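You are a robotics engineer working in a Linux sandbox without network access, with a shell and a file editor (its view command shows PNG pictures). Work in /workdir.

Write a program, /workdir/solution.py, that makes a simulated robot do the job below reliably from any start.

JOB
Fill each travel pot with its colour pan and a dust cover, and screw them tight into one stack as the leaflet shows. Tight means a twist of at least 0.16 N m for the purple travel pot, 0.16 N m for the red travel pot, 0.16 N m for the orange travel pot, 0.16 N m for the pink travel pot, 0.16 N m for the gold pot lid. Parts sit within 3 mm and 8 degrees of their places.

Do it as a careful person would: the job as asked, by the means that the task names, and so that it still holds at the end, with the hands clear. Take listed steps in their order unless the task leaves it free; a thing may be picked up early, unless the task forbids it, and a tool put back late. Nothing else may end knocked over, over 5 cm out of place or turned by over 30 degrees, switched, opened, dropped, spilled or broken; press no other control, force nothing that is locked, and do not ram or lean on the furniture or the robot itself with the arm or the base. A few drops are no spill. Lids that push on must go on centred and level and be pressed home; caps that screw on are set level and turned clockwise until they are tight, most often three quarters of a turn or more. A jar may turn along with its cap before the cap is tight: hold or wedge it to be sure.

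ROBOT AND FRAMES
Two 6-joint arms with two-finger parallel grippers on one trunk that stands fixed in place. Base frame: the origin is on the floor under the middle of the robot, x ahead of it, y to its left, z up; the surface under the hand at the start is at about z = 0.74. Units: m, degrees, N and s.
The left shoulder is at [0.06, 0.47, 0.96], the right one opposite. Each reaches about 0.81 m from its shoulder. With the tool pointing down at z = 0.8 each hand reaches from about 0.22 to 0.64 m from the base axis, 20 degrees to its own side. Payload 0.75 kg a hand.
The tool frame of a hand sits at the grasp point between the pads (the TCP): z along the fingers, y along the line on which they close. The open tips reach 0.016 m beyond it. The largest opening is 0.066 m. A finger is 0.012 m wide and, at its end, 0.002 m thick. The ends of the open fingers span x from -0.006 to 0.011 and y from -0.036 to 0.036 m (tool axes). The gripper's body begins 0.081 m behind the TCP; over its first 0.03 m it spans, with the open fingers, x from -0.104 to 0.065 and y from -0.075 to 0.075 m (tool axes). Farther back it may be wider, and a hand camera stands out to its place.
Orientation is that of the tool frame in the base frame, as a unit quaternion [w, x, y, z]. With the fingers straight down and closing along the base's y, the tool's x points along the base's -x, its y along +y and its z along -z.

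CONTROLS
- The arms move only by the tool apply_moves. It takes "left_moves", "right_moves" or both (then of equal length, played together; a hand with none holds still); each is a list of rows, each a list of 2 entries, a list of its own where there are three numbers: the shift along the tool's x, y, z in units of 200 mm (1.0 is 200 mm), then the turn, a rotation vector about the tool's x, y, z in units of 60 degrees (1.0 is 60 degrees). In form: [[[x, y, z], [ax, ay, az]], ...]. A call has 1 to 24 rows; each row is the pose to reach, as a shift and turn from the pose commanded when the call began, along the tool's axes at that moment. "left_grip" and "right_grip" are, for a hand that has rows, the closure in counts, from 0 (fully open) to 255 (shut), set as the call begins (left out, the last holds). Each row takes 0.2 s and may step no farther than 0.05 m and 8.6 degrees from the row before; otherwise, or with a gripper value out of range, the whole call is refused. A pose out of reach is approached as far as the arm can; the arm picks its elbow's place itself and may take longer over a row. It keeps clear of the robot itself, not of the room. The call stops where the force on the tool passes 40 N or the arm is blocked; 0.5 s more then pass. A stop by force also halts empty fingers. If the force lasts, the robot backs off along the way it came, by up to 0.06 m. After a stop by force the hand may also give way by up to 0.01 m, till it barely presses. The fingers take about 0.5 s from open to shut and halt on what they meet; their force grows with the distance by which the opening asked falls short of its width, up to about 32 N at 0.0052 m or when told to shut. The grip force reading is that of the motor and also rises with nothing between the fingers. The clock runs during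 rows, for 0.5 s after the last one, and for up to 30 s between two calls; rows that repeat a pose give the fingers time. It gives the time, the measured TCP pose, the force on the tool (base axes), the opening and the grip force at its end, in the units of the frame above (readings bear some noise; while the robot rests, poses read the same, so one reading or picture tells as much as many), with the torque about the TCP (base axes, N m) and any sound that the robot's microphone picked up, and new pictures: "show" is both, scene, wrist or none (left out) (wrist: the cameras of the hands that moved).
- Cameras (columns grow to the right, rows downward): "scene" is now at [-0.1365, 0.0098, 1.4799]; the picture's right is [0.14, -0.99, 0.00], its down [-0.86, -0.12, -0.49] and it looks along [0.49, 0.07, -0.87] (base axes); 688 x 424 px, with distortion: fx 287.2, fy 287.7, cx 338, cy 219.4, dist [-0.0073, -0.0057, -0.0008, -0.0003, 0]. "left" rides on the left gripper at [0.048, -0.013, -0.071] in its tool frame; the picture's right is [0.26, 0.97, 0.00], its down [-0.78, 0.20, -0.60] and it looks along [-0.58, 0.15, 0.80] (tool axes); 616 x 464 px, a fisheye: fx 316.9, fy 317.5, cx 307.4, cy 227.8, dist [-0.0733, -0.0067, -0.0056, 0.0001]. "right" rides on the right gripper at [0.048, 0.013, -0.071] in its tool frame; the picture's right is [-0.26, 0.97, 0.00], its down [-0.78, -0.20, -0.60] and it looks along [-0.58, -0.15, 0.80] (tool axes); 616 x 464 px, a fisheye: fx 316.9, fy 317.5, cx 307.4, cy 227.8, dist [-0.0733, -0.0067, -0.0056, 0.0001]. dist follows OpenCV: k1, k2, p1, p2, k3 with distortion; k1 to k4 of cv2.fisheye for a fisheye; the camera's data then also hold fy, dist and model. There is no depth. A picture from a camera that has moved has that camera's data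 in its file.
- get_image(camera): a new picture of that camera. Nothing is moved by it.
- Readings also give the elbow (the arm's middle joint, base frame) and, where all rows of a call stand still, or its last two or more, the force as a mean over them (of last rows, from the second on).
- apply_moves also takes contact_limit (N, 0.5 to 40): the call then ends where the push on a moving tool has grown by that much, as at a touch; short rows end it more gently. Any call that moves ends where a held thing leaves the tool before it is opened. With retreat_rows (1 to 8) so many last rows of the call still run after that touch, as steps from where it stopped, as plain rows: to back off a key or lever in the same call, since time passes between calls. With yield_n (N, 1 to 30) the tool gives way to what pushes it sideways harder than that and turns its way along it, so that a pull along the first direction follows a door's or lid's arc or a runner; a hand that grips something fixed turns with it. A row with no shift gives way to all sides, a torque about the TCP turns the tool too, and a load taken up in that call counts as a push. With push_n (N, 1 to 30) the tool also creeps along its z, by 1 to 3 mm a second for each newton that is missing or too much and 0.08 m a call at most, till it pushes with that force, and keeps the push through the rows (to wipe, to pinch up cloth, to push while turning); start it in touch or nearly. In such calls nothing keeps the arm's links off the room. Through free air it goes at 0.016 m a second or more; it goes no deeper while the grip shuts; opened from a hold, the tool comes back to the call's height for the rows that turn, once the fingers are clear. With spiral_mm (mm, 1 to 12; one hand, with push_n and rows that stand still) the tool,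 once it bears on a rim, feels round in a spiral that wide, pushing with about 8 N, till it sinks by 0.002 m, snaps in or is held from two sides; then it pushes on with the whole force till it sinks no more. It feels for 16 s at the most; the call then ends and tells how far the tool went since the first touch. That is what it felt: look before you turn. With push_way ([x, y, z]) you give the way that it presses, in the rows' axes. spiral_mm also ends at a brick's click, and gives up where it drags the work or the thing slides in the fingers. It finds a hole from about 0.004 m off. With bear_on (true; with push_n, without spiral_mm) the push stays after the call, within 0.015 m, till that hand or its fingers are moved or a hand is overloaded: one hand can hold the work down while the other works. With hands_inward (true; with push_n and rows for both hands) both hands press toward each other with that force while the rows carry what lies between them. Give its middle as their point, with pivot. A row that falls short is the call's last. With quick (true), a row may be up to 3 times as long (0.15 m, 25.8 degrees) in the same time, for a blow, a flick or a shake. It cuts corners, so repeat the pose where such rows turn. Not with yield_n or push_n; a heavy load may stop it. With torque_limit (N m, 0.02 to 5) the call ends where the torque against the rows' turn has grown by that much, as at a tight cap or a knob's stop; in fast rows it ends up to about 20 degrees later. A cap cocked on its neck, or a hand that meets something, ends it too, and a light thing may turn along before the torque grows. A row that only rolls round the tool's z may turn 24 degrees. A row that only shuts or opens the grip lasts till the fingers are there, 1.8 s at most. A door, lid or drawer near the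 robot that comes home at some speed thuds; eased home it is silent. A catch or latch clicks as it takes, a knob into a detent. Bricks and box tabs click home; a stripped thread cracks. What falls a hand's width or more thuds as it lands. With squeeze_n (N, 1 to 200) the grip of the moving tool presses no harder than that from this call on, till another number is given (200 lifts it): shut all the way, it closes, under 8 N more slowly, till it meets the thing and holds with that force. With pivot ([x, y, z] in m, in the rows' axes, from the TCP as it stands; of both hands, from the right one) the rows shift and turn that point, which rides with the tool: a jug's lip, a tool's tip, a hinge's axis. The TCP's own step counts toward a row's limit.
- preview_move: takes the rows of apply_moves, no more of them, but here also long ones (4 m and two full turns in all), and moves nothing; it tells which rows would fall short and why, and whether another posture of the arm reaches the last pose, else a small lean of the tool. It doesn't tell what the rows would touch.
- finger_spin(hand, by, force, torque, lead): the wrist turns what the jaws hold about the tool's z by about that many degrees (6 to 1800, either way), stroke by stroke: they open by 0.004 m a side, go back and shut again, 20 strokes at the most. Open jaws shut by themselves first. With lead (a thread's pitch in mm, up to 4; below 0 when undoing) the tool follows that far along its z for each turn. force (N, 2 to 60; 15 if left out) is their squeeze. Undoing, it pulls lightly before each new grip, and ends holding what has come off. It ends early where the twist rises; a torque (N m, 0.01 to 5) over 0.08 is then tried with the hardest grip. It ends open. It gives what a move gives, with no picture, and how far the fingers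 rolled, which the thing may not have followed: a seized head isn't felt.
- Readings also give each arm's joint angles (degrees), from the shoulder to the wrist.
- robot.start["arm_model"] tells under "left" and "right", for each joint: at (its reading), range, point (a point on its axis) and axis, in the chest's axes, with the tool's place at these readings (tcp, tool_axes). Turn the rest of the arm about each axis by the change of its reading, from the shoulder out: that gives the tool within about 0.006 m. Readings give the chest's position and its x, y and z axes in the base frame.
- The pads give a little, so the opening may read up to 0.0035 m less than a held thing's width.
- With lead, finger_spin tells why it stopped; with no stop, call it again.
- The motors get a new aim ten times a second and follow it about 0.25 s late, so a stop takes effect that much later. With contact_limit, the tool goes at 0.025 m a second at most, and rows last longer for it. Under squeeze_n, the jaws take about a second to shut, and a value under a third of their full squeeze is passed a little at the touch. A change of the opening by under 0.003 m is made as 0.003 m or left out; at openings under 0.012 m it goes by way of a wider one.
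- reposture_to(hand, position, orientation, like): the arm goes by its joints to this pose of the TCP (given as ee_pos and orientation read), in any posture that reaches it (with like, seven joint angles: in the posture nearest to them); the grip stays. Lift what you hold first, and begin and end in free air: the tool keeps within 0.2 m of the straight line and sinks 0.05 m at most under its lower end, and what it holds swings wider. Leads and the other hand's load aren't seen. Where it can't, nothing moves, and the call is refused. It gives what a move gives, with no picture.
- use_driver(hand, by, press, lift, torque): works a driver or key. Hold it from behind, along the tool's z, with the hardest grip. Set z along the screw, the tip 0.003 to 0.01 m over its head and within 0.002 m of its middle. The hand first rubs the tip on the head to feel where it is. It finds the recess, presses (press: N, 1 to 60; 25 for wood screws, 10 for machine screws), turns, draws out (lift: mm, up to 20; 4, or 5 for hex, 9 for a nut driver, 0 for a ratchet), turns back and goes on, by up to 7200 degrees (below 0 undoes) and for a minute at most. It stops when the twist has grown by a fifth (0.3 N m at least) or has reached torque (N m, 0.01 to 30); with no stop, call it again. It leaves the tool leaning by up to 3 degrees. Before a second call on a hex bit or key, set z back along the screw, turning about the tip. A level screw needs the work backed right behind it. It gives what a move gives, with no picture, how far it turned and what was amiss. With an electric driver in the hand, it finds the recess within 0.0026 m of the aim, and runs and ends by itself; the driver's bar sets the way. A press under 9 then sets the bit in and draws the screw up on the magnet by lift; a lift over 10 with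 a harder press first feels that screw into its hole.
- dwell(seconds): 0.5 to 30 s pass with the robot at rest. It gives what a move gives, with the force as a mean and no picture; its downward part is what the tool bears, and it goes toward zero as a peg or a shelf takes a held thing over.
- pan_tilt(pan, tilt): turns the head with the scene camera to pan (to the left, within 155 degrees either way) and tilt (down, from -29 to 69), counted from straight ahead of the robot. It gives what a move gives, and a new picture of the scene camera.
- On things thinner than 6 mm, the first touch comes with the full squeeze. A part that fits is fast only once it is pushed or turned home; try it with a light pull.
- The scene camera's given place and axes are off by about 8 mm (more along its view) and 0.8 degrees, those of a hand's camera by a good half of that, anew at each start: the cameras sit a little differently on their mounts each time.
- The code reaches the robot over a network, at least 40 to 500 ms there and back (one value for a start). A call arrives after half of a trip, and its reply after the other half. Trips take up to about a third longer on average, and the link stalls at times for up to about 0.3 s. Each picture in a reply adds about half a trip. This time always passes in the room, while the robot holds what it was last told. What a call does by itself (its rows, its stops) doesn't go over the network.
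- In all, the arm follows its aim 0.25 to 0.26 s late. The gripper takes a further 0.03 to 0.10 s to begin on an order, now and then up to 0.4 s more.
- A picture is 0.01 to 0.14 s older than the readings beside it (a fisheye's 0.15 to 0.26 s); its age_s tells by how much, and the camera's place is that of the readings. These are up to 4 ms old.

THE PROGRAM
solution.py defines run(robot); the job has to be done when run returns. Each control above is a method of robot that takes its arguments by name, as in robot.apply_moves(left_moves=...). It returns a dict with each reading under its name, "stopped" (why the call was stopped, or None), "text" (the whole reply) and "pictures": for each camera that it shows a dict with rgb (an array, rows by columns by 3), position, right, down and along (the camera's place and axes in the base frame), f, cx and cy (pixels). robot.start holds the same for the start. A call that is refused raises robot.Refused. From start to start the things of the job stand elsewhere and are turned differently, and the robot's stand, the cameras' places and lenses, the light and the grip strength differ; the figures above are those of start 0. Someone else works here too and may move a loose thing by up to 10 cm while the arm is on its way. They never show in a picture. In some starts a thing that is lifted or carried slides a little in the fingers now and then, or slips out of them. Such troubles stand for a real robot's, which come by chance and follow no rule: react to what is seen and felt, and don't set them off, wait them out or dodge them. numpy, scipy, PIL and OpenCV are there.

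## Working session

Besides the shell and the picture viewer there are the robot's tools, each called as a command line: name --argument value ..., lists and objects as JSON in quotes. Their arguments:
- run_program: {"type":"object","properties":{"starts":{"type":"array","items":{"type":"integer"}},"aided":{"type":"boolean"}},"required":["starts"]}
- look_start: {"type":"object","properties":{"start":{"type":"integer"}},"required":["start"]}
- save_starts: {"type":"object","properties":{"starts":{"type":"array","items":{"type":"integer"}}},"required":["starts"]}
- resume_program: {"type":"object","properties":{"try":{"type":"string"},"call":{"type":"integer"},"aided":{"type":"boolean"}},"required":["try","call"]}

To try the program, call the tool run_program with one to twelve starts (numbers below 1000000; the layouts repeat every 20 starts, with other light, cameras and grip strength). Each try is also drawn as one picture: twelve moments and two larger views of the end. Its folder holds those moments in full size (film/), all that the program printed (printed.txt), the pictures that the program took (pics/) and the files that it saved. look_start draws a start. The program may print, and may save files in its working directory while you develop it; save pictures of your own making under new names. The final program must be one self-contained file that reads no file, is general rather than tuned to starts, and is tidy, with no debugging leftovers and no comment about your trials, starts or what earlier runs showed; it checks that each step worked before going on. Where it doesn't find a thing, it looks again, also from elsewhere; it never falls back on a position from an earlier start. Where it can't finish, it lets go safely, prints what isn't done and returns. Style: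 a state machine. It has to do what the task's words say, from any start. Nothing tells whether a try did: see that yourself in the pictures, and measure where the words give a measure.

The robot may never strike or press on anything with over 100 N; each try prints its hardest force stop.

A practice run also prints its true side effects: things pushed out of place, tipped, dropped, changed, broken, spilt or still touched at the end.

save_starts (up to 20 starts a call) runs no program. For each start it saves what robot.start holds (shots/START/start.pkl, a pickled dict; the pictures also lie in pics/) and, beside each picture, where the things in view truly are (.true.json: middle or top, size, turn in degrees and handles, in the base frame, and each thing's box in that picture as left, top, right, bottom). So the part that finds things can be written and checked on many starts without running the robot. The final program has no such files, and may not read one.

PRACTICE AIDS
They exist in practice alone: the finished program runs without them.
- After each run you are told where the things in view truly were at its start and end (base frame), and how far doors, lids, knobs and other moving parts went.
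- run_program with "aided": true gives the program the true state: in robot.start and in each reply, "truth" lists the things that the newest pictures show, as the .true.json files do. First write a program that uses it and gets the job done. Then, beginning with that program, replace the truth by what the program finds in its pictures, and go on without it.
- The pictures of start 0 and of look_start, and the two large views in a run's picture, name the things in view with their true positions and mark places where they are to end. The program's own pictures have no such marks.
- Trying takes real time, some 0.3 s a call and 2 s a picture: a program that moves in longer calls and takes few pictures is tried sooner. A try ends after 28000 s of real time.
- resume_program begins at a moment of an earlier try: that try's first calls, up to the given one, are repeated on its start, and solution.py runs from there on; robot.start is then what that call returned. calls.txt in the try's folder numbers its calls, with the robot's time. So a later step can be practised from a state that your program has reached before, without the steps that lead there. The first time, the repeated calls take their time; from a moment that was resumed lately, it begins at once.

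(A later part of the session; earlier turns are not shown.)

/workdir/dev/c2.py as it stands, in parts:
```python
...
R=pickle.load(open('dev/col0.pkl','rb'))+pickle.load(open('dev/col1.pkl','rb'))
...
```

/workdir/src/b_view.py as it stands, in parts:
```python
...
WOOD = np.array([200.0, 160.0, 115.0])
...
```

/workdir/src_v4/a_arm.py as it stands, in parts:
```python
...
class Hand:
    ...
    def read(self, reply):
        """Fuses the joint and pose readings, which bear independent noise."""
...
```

```bash
cd /workdir && cat dev/off.py | head -60; cat dev/evl.py | head -50; python3 dev/c2.py stats; python3 dev/rl.py show 028_start202/ 2 3 4 5 6 7
```

```text
import pickle,sys,time,glob
sys.path.insert(0,'dev')
for f in sorted(glob.glob('src/[a-c]_*.py')): exec(compile(open(f).read(),f,'exec'))
from sheet import sheet
np.set_printoptions(precision=2,suppress=True,linewidth=200)
LAY=pickle.load(open('dev/layouts.pkl','rb'))
def short(n):
    if 'dust' in n: return 'cover'
    if 'gold' in n: return 'lid'
    if 'travel' in n or 'balm' in n or 'colour pan' in n: return n.split()[0]+' '+n.split()[-1]
class Rb: pass
def load(path):
    D=pickle.load(open(path,'rb')); r=Rb(); r.start=dict(D['start']); r.start['pictures']={v['hand']:v['pic'] for v in D['log'] if v['tag']=='start'}
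    H={n:Hand(r,n) for n in('left','right')}; V=[]
    for v in D['log']:
        h=H[v['hand']]; h.q=v['q']; h.width=v['width']; h.reply=dict(pictures={h.name:v['pic']}); V.append(View(h)); V[-1].tag=v['tag']; V[-1].truth=v.get('truth')
    return H,V
def overlay(v,fits,sc=1,extra=None):
    im=cv2.cvtColor(np.uint8(np.clip(v.image,0,255)),cv2.COLOR_RGB2BGR); 
    im[v.mask<0.5]=im[v.mask<0.5]*0.8+[40,0,0]
    im=cv2.resize(im,None,fx=sc,fy=sc,interpolation=cv2.INTER_CUBIC)
    for f in fits:
        side=unit(cross(f.axis,np.array([1.,0,0]))); T=np.array([cross(side,f.axis),side,f.axis]).T
        P=f.shape.outline(T.T@(v.camera()[0]-f.place),int(30*sc))@T.T+f.place
        uv=(v.pixels(P)+0.5)*sc-0.5
        for u in uv: cv2.circle(im,tuple(np.round(u*16).astype(int).tolist()),8,(0,255,0),-1,cv2.LINE_AA,4)
        cv2.putText(im,'%s %.2f'%(f.name,f.support),tuple((uv.min(0)-[0,4]).astype(int).tolist()),0,0.45,(255,0,0),1,cv2.LINE_AA)
    return im
import sys
exec(open('dev/rl.py').read().split("if __name__")[0])
np.set_printoptions(precision=1,suppress=True,linewidth=200)
def short(n):
    if 'dust' in n: return 'cover'
    if 'gold' in n: return 'lid'
    if 'travel' in n or 'balm' in n or 'colour pan' in n: return n.split()[0]+' '+n.split()[-1]
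def shape_of(name): return BALM if 'black' in name else {'pan':PAN,'pot':POT,'lid':LID,'cover':COVER}[name.split()[-1]]
def truths(v): return [(short(t['name']),np.array(t['centre'])-UP*shape_of(short(t['name'])).height/2,t['tilt']) for t in v.log['truth'] or [] if short(t['name'])]
def offset(V):
    d=[]
    for v in V.values():
        if v.tag=='survey':
            for f in v.detect():
                T=[p for n,p,_ in truths(v) if n==f.name and apart(p,f.place)<0.02]
                if T: d.append(np.r_[f.place[:2]-T[0][:2],0,T[0][:2]])
    d=np.array(d); A=np.c_[np.ones(len(d)),d[:,3:]]
    c=np.linalg.lstsq(A,d[:,:3],rcond=None)[0]
    return c
def loadall(runs):
    out=[]
    for r in runs:
        H,V=rload(r)
        cache='dev/off_%s.npy'%r
        if not os.path.exists(cache): np.save(cache,offset(V))
        c=np.load(cache)
        for k,v in V.items():
            v.run,v.k=r,k
            v.T=[(n,p+np.r_[1,p[:2]]@c,t) for n,p,t in truths(v)]
            for t in v.T:
                if t[1][2]<TABLE+0.002: t[1][2]=TABLE
            out.append(v)
    return out
def mkload(v):
    name,foot,axis=v.log['load']; ld=Load.__new__(Load); ld.part=Part(name,shape_of(name),None); ld.foot,ld.axis=foot.copy(),axis.copy(); v.hand.load=ld; v.hand.q=v.q; v.hand.width=v.width
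    return ld
import os
RUNS=[os.path.basename(p) for p in sorted(glob.glob('runs/02[02]_*'))]
G [ 98.   106.   139.   180.81 204.  ] R/G [1.07 1.14 1.23 1.31 1.35] B/G [0.65 0.66 0.73 0.79 0.86] share [0.09 0.1  0.42]
black pot 0 260 [43. 37. 33.] H [ 2. 12. 23. 32. 39.] S [0.05 0.09 0.2  0.31 0.35] V [0.13 0.14 0.17 0.27 0.33]
black pot 2 115 [43. 33. 23.] H [25. 27. 30. 32. 34.] S [0.38 0.4  0.47 0.51 0.53] V [0.14 0.15 0.17 0.22 0.24]
black pot 3 223 [262. 240. 191.] H [37. 39. 41. 44. 47.] S [0.18 0.21 0.27 0.31 0.32] V [0.78 0.83 1.03 1.12 1.15]
black pot 4 264 [238. 216. 172.] H [36. 38. 40. 42. 43.] S [0.21 0.24 0.28 0.31 0.33] V [0.7  0.73 0.93 1.02 1.11]
cover 0 1170 [268. 258. 247.] H [-58.  26.  34.  49. 213.] S [0.01 0.02 0.08 0.14 0.38] V [0.85 0.94 1.05 1.16 1.24]
cover 1 1169 [256. 247. 235.] H [ 16.  28.  34.  43. 212.] S [0.01 0.04 0.08 0.13 0.38] V [0.81 0.88 1.01 1.1  1.18]
cover 2 1165 [270. 262. 251.] H [-68.  22.  34.  53. 220.] S [0.01 0.02 0.07 0.14 0.38] V [0.85 0.94 1.06 1.18 1.25]
cover 3 1170 [201. 161. 115.] H [28. 30. 32. 33. 34.] S [0.35 0.39 0.42 0.47 0.64] V [0.64 0.71 0.79 0.86 0.91]
cover* 0 179 [186. 174. 165.] H [15. 19. 27. 30. 32.] S [0.05 0.07 0.11 0.15 0.16] V [0.65 0.67 0.73 0.8  0.83]
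cover* 1 179 [203. 191. 182.] H [19. 21. 28. 32. 33.] S [0.05 0.06 0.1  0.13 0.15] V [0.7  0.72 0.79 0.86 0.89]
lid 0 346 [229. 196. 113.] H [ 17.  36.  43.  54. 165.] S [0.02 0.08 0.51 0.54 0.55] V [0.64 0.66 0.9  1.17 1.3 ]
lid 1 346 [229. 197. 111.] H [ -9.  31.  43.  57. 215.] S [0.01 0.04 0.51 0.55 0.56] V [0.43 0.61 0.9  1.19 1.31]
lid 2 335 [151. 107.  49.] H [30. 32. 34. 36. 38.] S [0.46 0.51 0.67 0.74 0.77] V [0.47 0.51 0.59 0.67 0.73]
orange pan 0 190 [259. 129.  72.] H [15. 16. 18. 20. 21.] S [0.55 0.57 0.72 0.81 0.82] V [0.87 0.91 1.02 1.12 1.16]
orange pan 1 176 [264. 131.  72.] H [15. 16. 18. 20. 20.] S [0.51 0.58 0.74 0.82 0.84] V [0.86 0.9  1.04 1.15 1.19]
orange pan 2 226 [224. 176. 148.] H [18. 19. 23. 28. 39.] S [0.14 0.22 0.33 0.46 0.51] V [0.67 0.71 0.88 1.02 1.08]
orange pan 3 224 [138. 108.  78.] H [21. 26. 30. 32. 32.] S [0.26 0.32 0.44 0.49 0.52] V [0.44 0.48 0.54 0.67 0.79]
orange pan* 0 45 [171.  75.  46.] H [12. 13. 15. 17. 19.] S [0.61 0.64 0.74 0.83 0.86] V [0.61 0.62 0.67 0.72 0.79]
orange pan* 1 44 [221. 105.  63.] H [14. 15. 16. 17. 18.] S [0.62 0.66 0.71 0.78 0.82] V [0.79 0.8  0.87 0.92 1.  ]
orange pan* 2 45 [150. 119. 109.] H [ 7.  8. 14. 19. 20.] S [0.13 0.19 0.27 0.47 0.53] V [0.42 0.44 0.59 0.77 0.78]
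orange pan* 3 4 [82. 70. 66.] H [ 6.  7. 11. 20. 21.] S [0.17 0.17 0.21 0.43 0.46] V [0.26 0.26 0.32 0.45 0.46]
orange pot 0 279 [248. 139.  66.] H [18. 21. 23. 25. 26.] S [0.41 0.54 0.73 0.8  0.82] V [0.83 0.86 0.97 1.1  1.15]
orange pot 2 115 [160.  73.  23.] H [21. 21. 22. 23. 23.] S [0.83 0.84 0.86 0.88 0.9 ] V [0.51 0.55 0.63 0.71 0.75]
orange pot 3 279 [138.  51.   6.] H [17. 19. 20. 22. 22.] S [0.81 0.87 0.96 0.98 0.98] V [0.41 0.45 0.54 0.66 0.76]
orange pot 8 279 [166. 129.  92.] H [25. 27. 29. 31. 32.] S [0.23 0.4  0.44 0.48 0.5 ] V [0.54 0.57 0.65 0.72 0.77]
pink pan 0 255 [266. 154. 184.] H [-25. -20. -17. -14. -11.] S [0.28 0.35 0.43 0.48 0.49] V [0.9  0.94 1.04 1.14 1.19]
pink pan 1 237 [269. 153. 185.] H [-27. -20. -17. -14. -13.] S [0.27 0.35 0.43 0.48 0.49] V [0.87 0.93 1.05 1.18 1.2 ]
pink pan 2 326 [224. 170. 167.] H [-6. -3.  4. 14. 21.] S [0.08 0.15 0.25 0.33 0.35] V [0.7  0.74 0.88 1.02 1.07]
pink pan 3 326 [134. 104.  74.] H [17. 23. 30. 32. 33.] S [0.21 0.3  0.45 0.51 0.53] V [0.4  0.45 0.52 0.66 0.77]
pink pan* 0 43 [176.  88. 112.] H [-18. -18. -15. -13. -12.] S [0.42 0.43 0.48 0.52 0.53] V [0.62 0.63 0.69 0.78 0.79]
pink pan* 1 40 [225. 119. 149.] H [-19. -19. -17. -14. -13.] S [0.4  0.41 0.47 0.5  0.51] V [0.8  0.8  0.88 0.97 0.99]
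pink pan* 2 43 [150. 119. 123.] H [-20. -16.  -8.   1.   5.] S [0.09 0.11 0.2  0.37 0.4 ] V [0.39 0.41 0.59 0.81 0.88]
pink pan* 3 7 [103.  79.  81.] H [-13. -13.  -9.   8.  13.] S [0.1  0.11 0.22 0.3  0.3 ] V [0.29 0.3  0.4  0.63 0.7 ]
pink pot 0 280 [260. 169. 189.] H [-20. -18. -13.  -8.  -4.] S [0.19 0.27 0.35 0.38 0.4 ] V [0.78 0.85 1.02 1.14 1.22]
pink pot 2 112 [164.  88.  93.] H [-11.  -9.  -4.  -0.   1.] S [0.43 0.44 0.46 0.49 0.52] V [0.55 0.56 0.64 0.74 0.77]
pink pot 3 302 [146.  67.  84.] H [-18. -16. -13. -11. -10.] S [0.43 0.49 0.53 0.57 0.58] V [0.45 0.49 0.57 0.69 0.84]
pink pot 8 304 [166. 129.  95.] H [20. 25. 29. 30. 32.] S [0.22 0.38 0.43 0.47 0.51] V [0.5  0.57 0.65 0.73 0.82]
purple pan 0 246 [139.  79. 147.] H [-74. -73. -68. -59. -54.] S [0.25 0.32 0.45 0.55 0.57] V [0.47 0.49 0.58 0.68 0.81]
purple pan 1 246 [143.  79. 152.] H [-74. -73. -69. -63. -55.] S [0.26 0.33 0.48 0.56 0.58] V [0.46 0.49 0.6  0.71 0.82]
purple pan 2 246 [186. 156. 160.] H [-36. -22.  -8.  10.  19.] S [0.08 0.11 0.17 0.27 0.28] V [0.58 0.61 0.73 0.9  0.98]
purple pan 3 240 [133. 105.  75.] H [20. 27. 30. 32. 34.] S [0.21 0.31 0.43 0.47 0.49] V [0.45 0.47 0.52 0.62 0.7 ]
purple pan* 0 49 [85. 52. 91.] H [-76. -74. -70. -64. -64.] S [0.32 0.36 0.41 0.51 0.52] V [0.33 0.33 0.36 0.4  0.49]
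purple pan* 1 49 [116.  72. 125.] H [-76. -73. -69. -65. -64.] S [0.36 0.36 0.42 0.51 0.52] V [0.45 0.45 0.49 0.53 0.61]
purple pan* 2 49 [141. 129. 136.] H [-75. -67. -41. -13.  -1.] S [0.06 0.06 0.08 0.11 0.11] V [0.41 0.46 0.55 0.71 0.77]
purple pan* 3 11 [101.  92.  99.] H [-70. -69. -48. -35. -35.] S [0.05 0.05 0.09 0.18 0.18] V [0.27 0.28 0.4  0.61 0.68]
purple pot 0 248 [146.  81. 161.] H [-78. -76. -71. -55. -50.] S [0.21 0.28 0.47 0.55 0.58] V [0.47 0.5  0.63 0.73 0.85]
purple pot 2 87 [86. 42. 80.] H [-72. -65. -50. -44. -42.] S [0.48 0.49 0.51 0.54 0.55] V [0.29 0.3  0.34 0.4  0.45]
purple pot 3 242 [55. 20. 68.] H [-80. -79. -76. -71. -67.] S [0.58 0.65 0.71 0.76 0.79] V [0.2  0.21 0.27 0.35 0.42]
purple pot 8 247 [163. 128.  96.] H [20. 26. 29. 32. 33.] S [0.16 0.36 0.41 0.46 0.48] V [0.53 0.57 0.64 0.71 0.78]
red pan 0 288 [201.  69.  71.] H [-3. -2. -1.  2.  5.] S [0.45 0.52 0.65 0.74 0.8 ] V [0.67 0.7  0.79 0.87 0.95]
red pan 1 286 [208.  71.  74.] H [-3. -2. -1.  1.  5.] S [0.41 0.5  0.66 0.75 0.8 ] V [0.66 0.7  0.82 0.9  0.95]
red pan 2 287 [213. 167. 152.] H [ 5. 11. 15. 20. 26.] S [0.1  0.19 0.29 0.47 0.55] V [0.69 0.7  0.84 1.   1.09]
red pan 3 286 [132. 103.  74.] H [20. 25. 30. 32. 33.] S [0.25 0.33 0.45 0.51 0.65] V [0.43 0.45 0.52 0.63 0.85]
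red pan* 0 46 [124.  46.  47.] H [-2. -2. -1.  0.  1.] S [0.51 0.53 0.62 0.69 0.69] V [0.43 0.44 0.48 0.53 0.58]
red pan* 1 46 [166.  65.  66.] H [-2. -1. -1.  0.  0.] S [0.55 0.56 0.61 0.68 0.7 ] V [0.58 0.59 0.65 0.7  0.75]
red pan* 2 46 [147. 120. 118.] H [-4. -2.  4. 11. 13.] S [0.1  0.12 0.18 0.23 0.3 ] V [0.41 0.48 0.58 0.68 0.75]
red pan* 3 13 [86. 68. 66.] H [ 0.  0.  5. 11. 13.] S [0.11 0.13 0.27 0.36 0.41] V [0.19 0.22 0.34 0.48 0.51]
red pot 0 278 [207.  63.  62.] H [-2. -2. -0.  4.  6.] S [0.39 0.49 0.69 0.76 0.79] V [0.61 0.69 0.81 0.92 1.01]
red pot 2 124 [128.  32.  24.] H [2. 3. 4. 6. 7.] S [0.77 0.78 0.8  0.84 0.89] V [0.38 0.44 0.5  0.57 0.62]
red pot 3 278 [99.  7. 10.] H [-6. -3. -2. -1.  1.] S [0.82 0.87 0.93 0.95 0.96] V [0.31 0.33 0.39 0.48 0.58]
red pot 8 279 [164. 128.  93.] H [24. 27. 29. 31. 33.] S [0.34 0.39 0.43 0.48 0.65] V [0.52 0.56 0.64 0.73 0.78]
```

View /workdir/view/a.png

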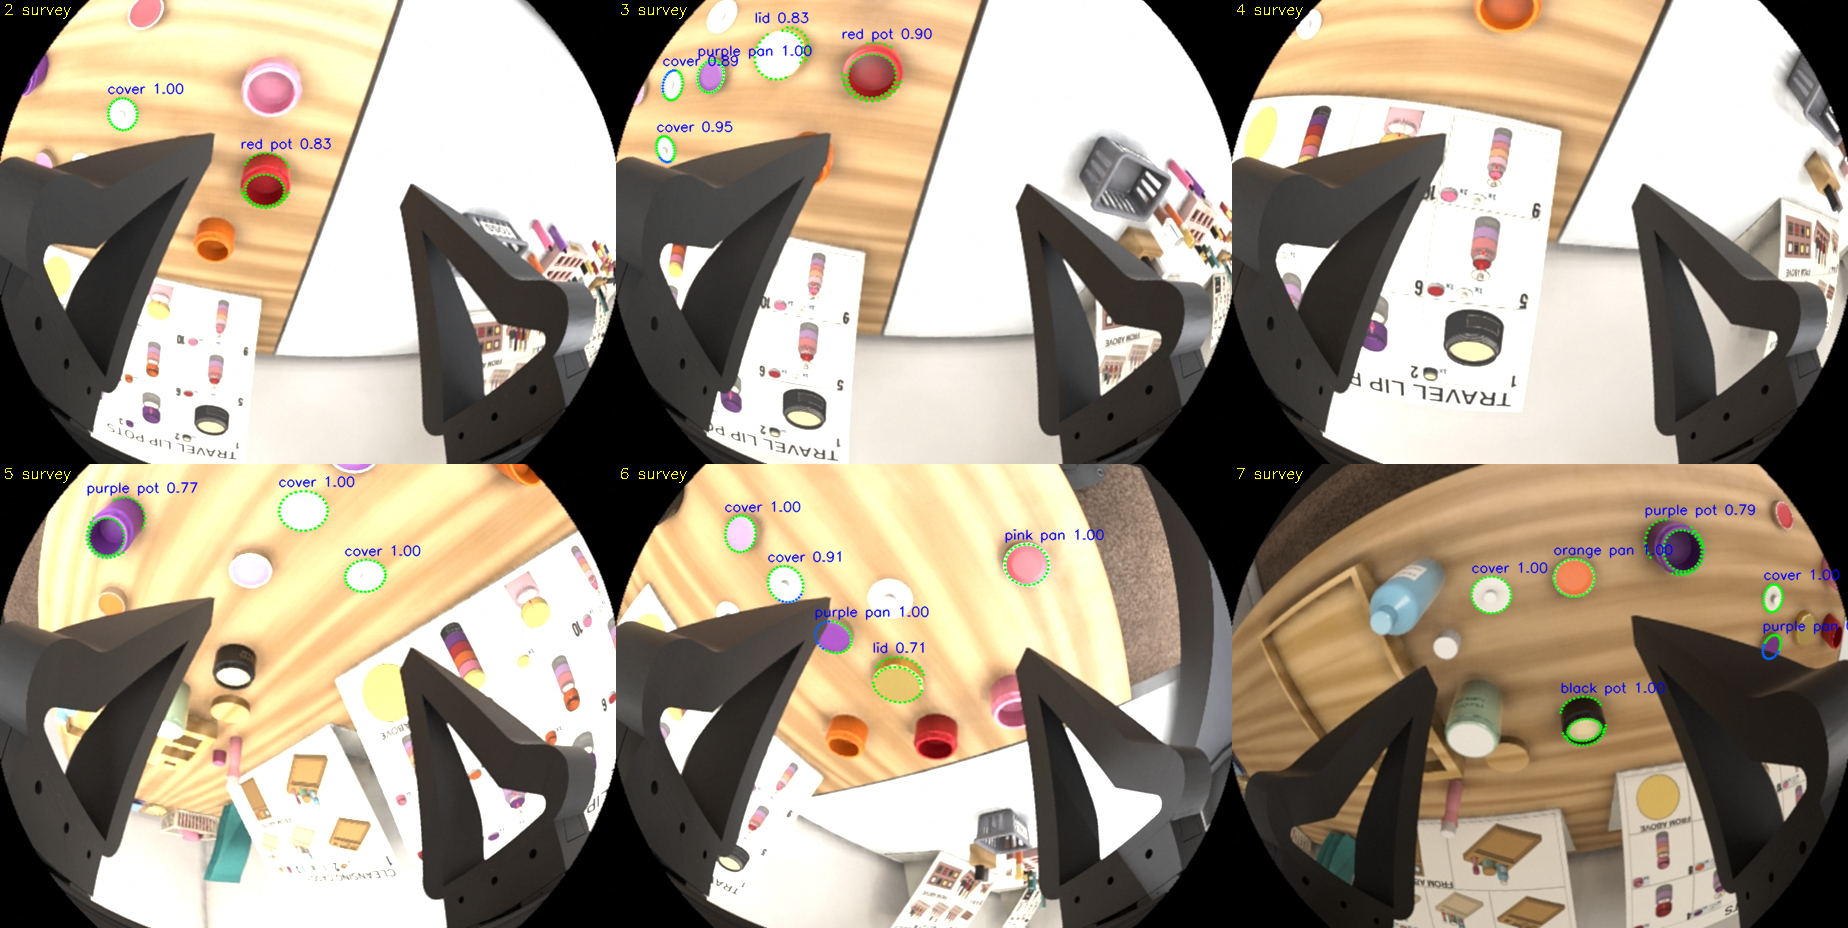

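```bash
cd /workdir && cp -r src src_v5 && cat > dev/c3.py <<'EOF'
exec(open('dev/c2.py').read())
from collections import defaultdict,Counter
PAINTS={"purple pot": (55,20,68), "red pot": (99,7,10), "orange pot": (138,51,6), "pink pot": (146,67,84),
 "purple pan": (135,75,144), "red pan": (195,60,62), "orange pan": (255,120,62), "pink pan": (262,148,178),
 "cover": (268,258,247), "lid": (229,196,113), "black pot": (43,37,33),"wood":(200,160,115)}
K,G=[a.reshape(-1,1) for a in np.meshgrid(np.arange(0.56,1.5,0.04),np.arange(-10,100,6.))]
def cost(rgb,gain,c,pg=0.1,pk=10):
    sh=np.clip(K*c+G,0,255*gain)
    return np.sqrt((((rgb*gain)[:,None]-sh)**2).sum(2)+(pg*G[:,0])**2+(pk*np.log(K[:,0]))**2).min(1)
rng=np.random.default_rng(0)
for level in (None,80,180,215,235):
    own=defaultdict(list); riv=defaultdict(list)
    for r in R[::2]:
        w=r['wood']; t=w if level is None else level*np.array([rng.uniform(1.1,1.32),1,rng.uniform(.68,.84)])
        gain=WOOD/t
        for n,S,sup,d in r['items']:
            k=3 if 'pot' in n and 'black' not in n else 0
            s=np.float32(S[k]); s=s[~np.isnan(s[:,0])]
            if len(s)<8: continue
            if level and ((s>=250)&(t<w)).any(1).mean()>0.2: continue
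            s=np.minimum(s*t/w,255)
            rivals=[m for m in PAINTS if m!=n and (('pot' in m)==('pot' in n) or m=='wood')]
            key=n+('*' if r['tag']=='inspect' else '')
            own[key].append(np.percentile(cost(s,gain,np.array(PAINTS[n])),70))
            riv[key].append(min((np.percentile(cost(s,gain,np.array(PAINTS[m])),70),m) for m in rivals))
    print('level',level)
    for n in sorted(own):
        o=np.array(own[n]); rv=np.array([x[0] for x in riv[n]])
        print('  %-12s'%n,len(o),'own',np.percentile(o,[50,95,99,100]).round(0),'rival',np.percentile(rv,[0,1,50]).round(0),'lost',dict(Counter(x[1] for x,a in zip(riv[n],o) if x[0]<a)))
EOF
time python3 dev/c3.py
```

```text
level None
  black pot    124 own [3. 5. 5. 6.] rival [21. 21. 23.] lost {}
  cover        607 own [ 4. 11. 15. 61.] rival [ 3.  4. 34.] lost {'wood': 4, 'lid': 1}
  cover*       80 own [ 7. 11. 12. 12.] rival [18. 18. 23.] lost {}
  lid          175 own [ 6. 32. 55. 57.] rival [ 1.  2. 21.] lost {'wood': 17, 'cover': 8}
  orange pan   124 own [ 6. 10. 11. 13.] rival [33. 34. 43.] lost {}
  orange pan*  21 own [ 9. 12. 12. 13.] rival [22. 22. 26.] lost {}
  orange pot   129 own [4. 5. 6. 7.] rival [25. 27. 37.] lost {}
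  pink pan     172 own [ 5.  9. 12. 13.] rival [17. 18. 29.] lost {}
  pink pan*    19 own [ 9. 14. 14. 14.] rival [16. 16. 19.] lost {}
  pink pot     142 own [3. 5. 7. 8.] rival [10. 11. 14.] lost {}
  purple pan   136 own [ 6.  9. 12. 13.] rival [33. 34. 45.] lost {}
  purple pan*  19 own [8. 9. 9. 9.] rival [46. 46. 53.] lost {}
  purple pot   120 own [3. 5. 6. 8.] rival [32. 32. 38.] lost {}
  red pan      147 own [ 5.  9. 16. 17.] rival [21. 23. 33.] lost {}
  red pan*     18 own [ 8. 11. 13. 14.] rival [28. 28. 32.] lost {}
  red pot      143 own [4. 4. 6. 8.] rival [21. 22. 27.] lost {}
level 80
  black pot    124 own [3. 5. 5. 6.] rival [21. 21. 23.] lost {}
  cover        419 own [ 4. 12. 17. 61.] rival [ 4. 20. 48.] lost {'wood': 4}
  cover*       80 own [ 7. 11. 12. 12.] rival [18. 18. 23.] lost {}
  lid          129 own [  5.  57.  75. 104.] rival [ 8. 14. 21.] lost {'cover': 6, 'wood': 11}
  orange pan   100 own [ 6. 10. 11. 11.] rival [34. 34. 43.] lost {}
  orange pan*  21 own [ 9. 12. 12. 13.] rival [22. 22. 26.] lost {}
  orange pot   129 own [4. 5. 6. 7.] rival [25. 27. 37.] lost {}
  pink pan     132 own [ 6. 11. 16. 16.] rival [23. 23. 39.] lost {}
  pink pan*    19 own [ 9. 14. 14. 14.] rival [16. 16. 19.] lost {}
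  pink pot     142 own [3. 5. 7. 8.] rival [10. 11. 14.] lost {}
  purple pan   136 own [ 6.  9. 12. 13.] rival [33. 34. 45.] lost {}
  purple pan*  19 own [8. 9. 9. 9.] rival [46. 46. 53.] lost {}
  purple pot   120 own [3. 5. 6. 8.] rival [32. 32. 38.] lost {}
  red pan      145 own [ 5.  9. 16. 21.] rival [21. 23. 33.] lost {}
  red pan*     18 own [ 8. 11. 13. 14.] rival [28. 28. 32.] lost {}
  red pot      143 own [4. 4. 6. 8.] rival [21. 22. 27.] lost {}
level 180
  black pot    124 own [3. 5. 5. 6.] rival [21. 21. 23.] lost {}
  cover        578 own [ 0.  2. 12. 54.] rival [3. 4. 4.] lost {'wood': 6}
  cover*       80 own [ 7. 11. 12. 12.] rival [18. 18. 23.] lost {}
  lid          171 own [ 5.  7.  8. 10.] rival [ 0.  0. 18.] lost {'wood': 14, 'cover': 18}
  orange pan   121 own [ 5. 10. 11. 13.] rival [15. 17. 42.] lost {}
  orange pan*  21 own [ 9. 12. 12. 13.] rival [22. 22. 26.] lost {}
  orange pot   129 own [4. 5. 6. 7.] rival [25. 27. 37.] lost {}
  pink pan     168 own [3. 7. 8. 8.] rival [ 7.  8. 20.] lost {}
  pink pan*    19 own [ 9. 14. 14. 14.] rival [16. 16. 19.] lost {}
  pink pot     142 own [3. 5. 7. 7.] rival [10. 11. 14.] lost {}
  purple pan   136 own [ 6.  9. 12. 13.] rival [33. 34. 45.] lost {}
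  purple pan*  19 own [8. 9. 9. 9.] rival [46. 46. 53.] lost {}
  purple pot   120 own [3. 5. 6. 8.] rival [32. 32. 38.] lost {}
  red pan      146 own [ 5.  8. 16. 16.] rival [21. 22. 33.] lost {}
  red pan*     18 own [ 8. 11. 13. 14.] rival [28. 28. 32.] lost {}
  red pot      143 own [4. 4. 6. 8.] rival [21. 22. 27.] lost {}
level 215
  black pot    124 own [3. 5. 5. 6.] rival [21. 21. 23.] lost {}
  cover        607 own [ 0.  0.  0. 41.] rival [2. 2. 2.] lost {'wood': 3}
  cover*       80 own [ 7. 10. 12. 12.] rival [ 2.  2. 19.] lost {'pink pan': 3}
  lid          175 own [4. 6. 6. 7.] rival [0. 0. 7.] lost {'wood': 7, 'cover': 33, 'orange pan': 3}
  orange pan   124 own [ 4.  8.  9. 10.] rival [ 4.  4. 34.] lost {'wood': 11}
  orange pan*  21 own [ 9. 12. 12. 13.] rival [22. 22. 26.] lost {}
  orange pot   129 own [4. 5. 6. 7.] rival [25. 27. 37.] lost {}
  pink pan     172 own [3. 6. 7. 7.] rival [0. 0. 8.] lost {'cover': 5, 'purple pan': 2}
  pink pan*    19 own [ 9. 13. 14. 14.] rival [14. 15. 18.] lost {}
  pink pot     142 own [3. 5. 5. 6.] rival [10. 11. 14.] lost {}
  purple pan   136 own [ 5.  9. 10. 10.] rival [ 2. 18. 45.] lost {'pink pan': 1}
  purple pan*  19 own [8. 9. 9. 9.] rival [46. 46. 53.] lost {}
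  purple pot   120 own [3. 5. 6. 8.] rival [32. 32. 38.] lost {}
  red pan      147 own [ 4.  7. 16. 16.] rival [13. 15. 32.] lost {}
  red pan*     18 own [ 8. 11. 13. 14.] rival [28. 28. 32.] lost {}
  red pot      143 own [4. 4. 6. 7.] rival [21. 22. 27.] lost {}
level 235
  black pot    124 own [3. 5. 5. 6.] rival [21. 21. 23.] lost {}
  cover        607 own [ 0.  0.  0. 25.] rival [1. 1. 1.] lost {'wood': 2}
  cover*       80 own [ 6. 10. 12. 12.] rival [1. 1. 8.] lost {'wood': 12, 'pink pan': 6}
  lid          175 own [3. 5. 6. 6.] rival [0. 0. 4.] lost {'orange pan': 13, 'cover': 36, 'wood': 11}
  orange pan   124 own [4. 7. 7. 8.] rival [ 2.  3. 23.] lost {'wood': 14}
  orange pan*  21 own [ 8. 12. 12. 13.] rival [22. 22. 26.] lost {}
  orange pot   129 own [4. 5. 5. 7.] rival [25. 27. 37.] lost {}
  pink pan     172 own [2. 5. 6. 6.] rival [0. 0. 6.] lost {'cover': 25, 'purple pan': 2}
  pink pan*    19 own [ 9. 12. 12. 12.] rival [13. 13. 17.] lost {}
  pink pot     142 own [3. 4. 5. 5.] rival [10. 11. 14.] lost {}
  purple pan   136 own [ 5.  9.  9. 10.] rival [ 2.  3. 45.] lost {'pink pan': 3}
  purple pan*  19 own [8. 9. 9. 9.] rival [46. 46. 53.] lost {}
  purple pot   120 own [3. 5. 6. 8.] rival [32. 32. 38.] lost {}
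  red pan      147 own [ 3.  6. 15. 16.] rival [12. 14. 29.] lost {}
  red pan*     18 own [ 8. 11. 13. 14.] rival [28. 28. 32.] lost {}
  red pot      143 own [4. 4. 6. 7.] rival [21. 22. 27.] lost {}
real	0m26.047s
user	0m26.009s
sys	0m0.056s
```

```bash
cd /workdir && cat > dev/c3.py <<'EOF'
exec(open('dev/c2.py').read())
from collections import defaultdict,Counter
PAINTS={"purple pot": (55,20,68), "red pot": (99,7,10), "orange pot": (138,51,6), "pink pot": (146,67,84),
 "purple pan": (135,75,144), "red pan": (195,60,62), "orange pan": (255,120,62), "pink pan": (262,148,178),
 "cover": (268,256,244), "lid": (229,196,113), "black pot": (43,37,33),"wood":(200,160,115)}
pg,pk=float(sys.argv[1]),float(sys.argv[2])
K,G=[a.reshape(-1,1) for a in np.meshgrid(np.exp(np.arange(-0.4,0.5,0.04)),np.arange(-10,100,8.))]
def cost(rgb,gain,c):
    sh=np.clip(K*c+G,0,255*gain)
    return np.sqrt((((rgb*gain)[:,None]-sh)**2).sum(2)+(pg*G[:,0])**2+(pk*np.log(K[:,0]))**2).min(1)
rng=np.random.default_rng(0)
for level in (None,190,215):
    own=defaultdict(list); riv=defaultdict(list)
    for r in R[::1]:
        w=r['wood']; t=w if level is None else level*np.array([rng.uniform(1.1,1.32),1,rng.uniform(.68,.84)])
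        gain=WOOD/t*(1 if level is None else rng.normal(1,0.015,3)*rng.normal(1,0.04))
        for n,S,sup,d in r['items']:
            k=3 if 'pot' in n and 'black' not in n else 0
            s=np.float32(S[k]); s=s[~np.isnan(s[:,0])]
            if len(s)<8 or (n=='cover' and rng.random()<0.7): continue
            if level and ((s>=250)&(t<w)).any(1).mean()>0.2: continue
            s=np.minimum(s*t/w,255); sh=0.68 if r['tag']=='inspect' else 1
            rivals=[m for m in PAINTS if m!=n and ((m.split()[-1] in ('pan','cover') and n.split()[-1] in('pan','cover')) or ('pot' in m and 'pot' in n) or (m=='wood' and sh==1))]
            key=n+('*' if r['tag']=='inspect' else '')
            f=lambda m:np.percentile(cost(s,gain,sh*np.array(PAINTS[m])),70)
            own[key].append(f(n) if n!='lid' else min(f(n),f('cover')))
            riv[key].append(min((f(m),m) for m in rivals))
    print('level',level)
    for n in sorted(own):
        o=np.array(own[n]); rv=np.array([x[0] for x in riv[n]])
        print('  %-12s'%n,len(o),'own',np.percentile(o,[50,95,99,100]).round(0),'margin',np.percentile(rv-o,[0,1,5]).round(0),dict(Counter(x[1] for x,a in zip(riv[n],o) if x[0]<a)) or '')
EOF
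time python3 dev/c3.py 0.2 20
```

```text
level None
  black pot    252 own [ 4.  8.  9. 10.] margin [18. 18. 20.] 
  cover        353 own [ 5. 12. 36. 59.] margin [-52. -21.   7.] {'wood': 4}
  cover*       62 own [6. 8. 9. 9.] margin [22. 23. 26.] 
  lid          346 own [ 8. 31. 45. 58.] margin [-10.  -4.  -1.] {'wood': 44}
  orange pan   226 own [ 8. 17. 19. 21.] margin [ 6. 15. 20.] 
  orange pan*  45 own [ 9. 12. 13. 14.] margin [10. 11. 13.] 
  orange pot   267 own [ 5.  7. 10. 11.] margin [18. 22. 24.] 
  pink pan     327 own [ 7. 11. 17. 21.] margin [14. 15. 18.] 
  pink pan*    43 own [ 8. 11. 12. 13.] margin [ 9.  9. 10.] 
  pink pot     292 own [ 5.  7. 13. 14.] margin [10. 11. 12.] 
  purple pan   246 own [ 7. 14. 18. 21.] margin [24. 26. 31.] 
  purple pan*  49 own [ 7.  9. 10. 10.] margin [24. 24. 24.] 
  purple pot   238 own [ 5.  7.  9. 10.] margin [24. 27. 29.] 
  red pan      289 own [ 7. 16. 19. 24.] margin [ 2.  5. 17.] 
  red pan*     46 own [ 8. 11. 12. 12.] margin [12. 12. 12.] 
  red pot      272 own [ 5.  7.  9. 12.] margin [16. 18. 20.] 
level 190
  black pot    252 own [ 4.  8. 10. 12.] margin [16. 17. 20.] 
  cover        368 own [ 0.  0.  9. 45.] margin [-40.   3.   5.] {'wood': 3}
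  cover*       41 own [ 7. 10. 11. 11.] margin [15. 16. 19.] 
  lid          341 own [ 7. 11. 12. 13.] margin [-1. -0. -0.] {'wood': 25}
  orange pan   223 own [ 7. 16. 20. 20.] margin [-11.  -8.   4.] {'wood': 8}
  orange pan*  45 own [ 9. 13. 14. 14.] margin [8. 8. 9.] 
  orange pot   267 own [ 5.  8. 10. 11.] margin [18. 22. 24.] 
  pink pan     323 own [ 4.  9. 10. 11.] margin [4. 6. 9.] 
  pink pan*    43 own [ 8. 12. 13. 13.] margin [8. 8. 9.] 
  pink pot     292 own [ 5.  8. 11. 13.] margin [ 9. 10. 12.] 
  purple pan   246 own [ 7. 14. 19. 20.] margin [ 8. 24. 27.] 
  purple pan*  49 own [ 7. 10. 10. 10.] margin [19. 21. 24.] 
  purple pot   238 own [ 5.  8. 10. 10.] margin [23. 27. 28.] 
  red pan      288 own [ 7. 14. 17. 19.] margin [ 1.  6. 17.] 
  red pan*     46 own [ 8. 11. 12. 12.] margin [10. 11. 12.] 
  red pot      272 own [ 5.  7. 10. 12.] margin [16. 18. 19.] 
level 215
  black pot    252 own [ 4.  8. 10. 11.] margin [16. 18. 19.] 
  cover        339 own [ 0.  0.  0. 25.] margin [-21.   3.   3.] {'wood': 2}
  cover*       57 own [ 6. 10. 12. 13.] margin [5. 6. 9.] 
  lid          346 own [ 6.  9. 10. 17.] margin [-1. -1. -0.] {'wood': 23}
  orange pan   225 own [ 7. 14. 16. 17.] margin [-11. -10.  -8.] {'wood': 27}
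  orange pan*  45 own [ 9. 13. 13. 13.] margin [ 8.  9. 10.] 
  orange pot   267 own [ 5.  8. 10. 10.] margin [18. 20. 24.] 
  pink pan     327 own [ 3.  7.  9. 12.] margin [-4. -4.  4.] {'cover': 6}
  pink pan*    43 own [ 8. 13. 14. 14.] margin [4. 5. 7.] 
  pink pot     292 own [ 5.  8. 11. 13.] margin [ 8. 10. 12.] 
  purple pan   246 own [ 7. 13. 15. 18.] margin [-11.  18.  26.] {'pink pan': 1}
  purple pan*  49 own [ 8. 10. 11. 11.] margin [21. 21. 23.] 
  purple pot   238 own [ 5.  8. 10. 11.] margin [22. 26. 28.] 
  red pan      288 own [ 6. 11. 16. 19.] margin [-3.  4. 15.] {'pink pan': 1}
  red pan*     46 own [ 8. 11. 12. 12.] margin [11. 11. 13.] 
  red pot      272 own [ 5.  7.  9. 13.] margin [17. 18. 20.] 
real	0m14.973s
user	0m15.064s
sys	0m0.065s
```

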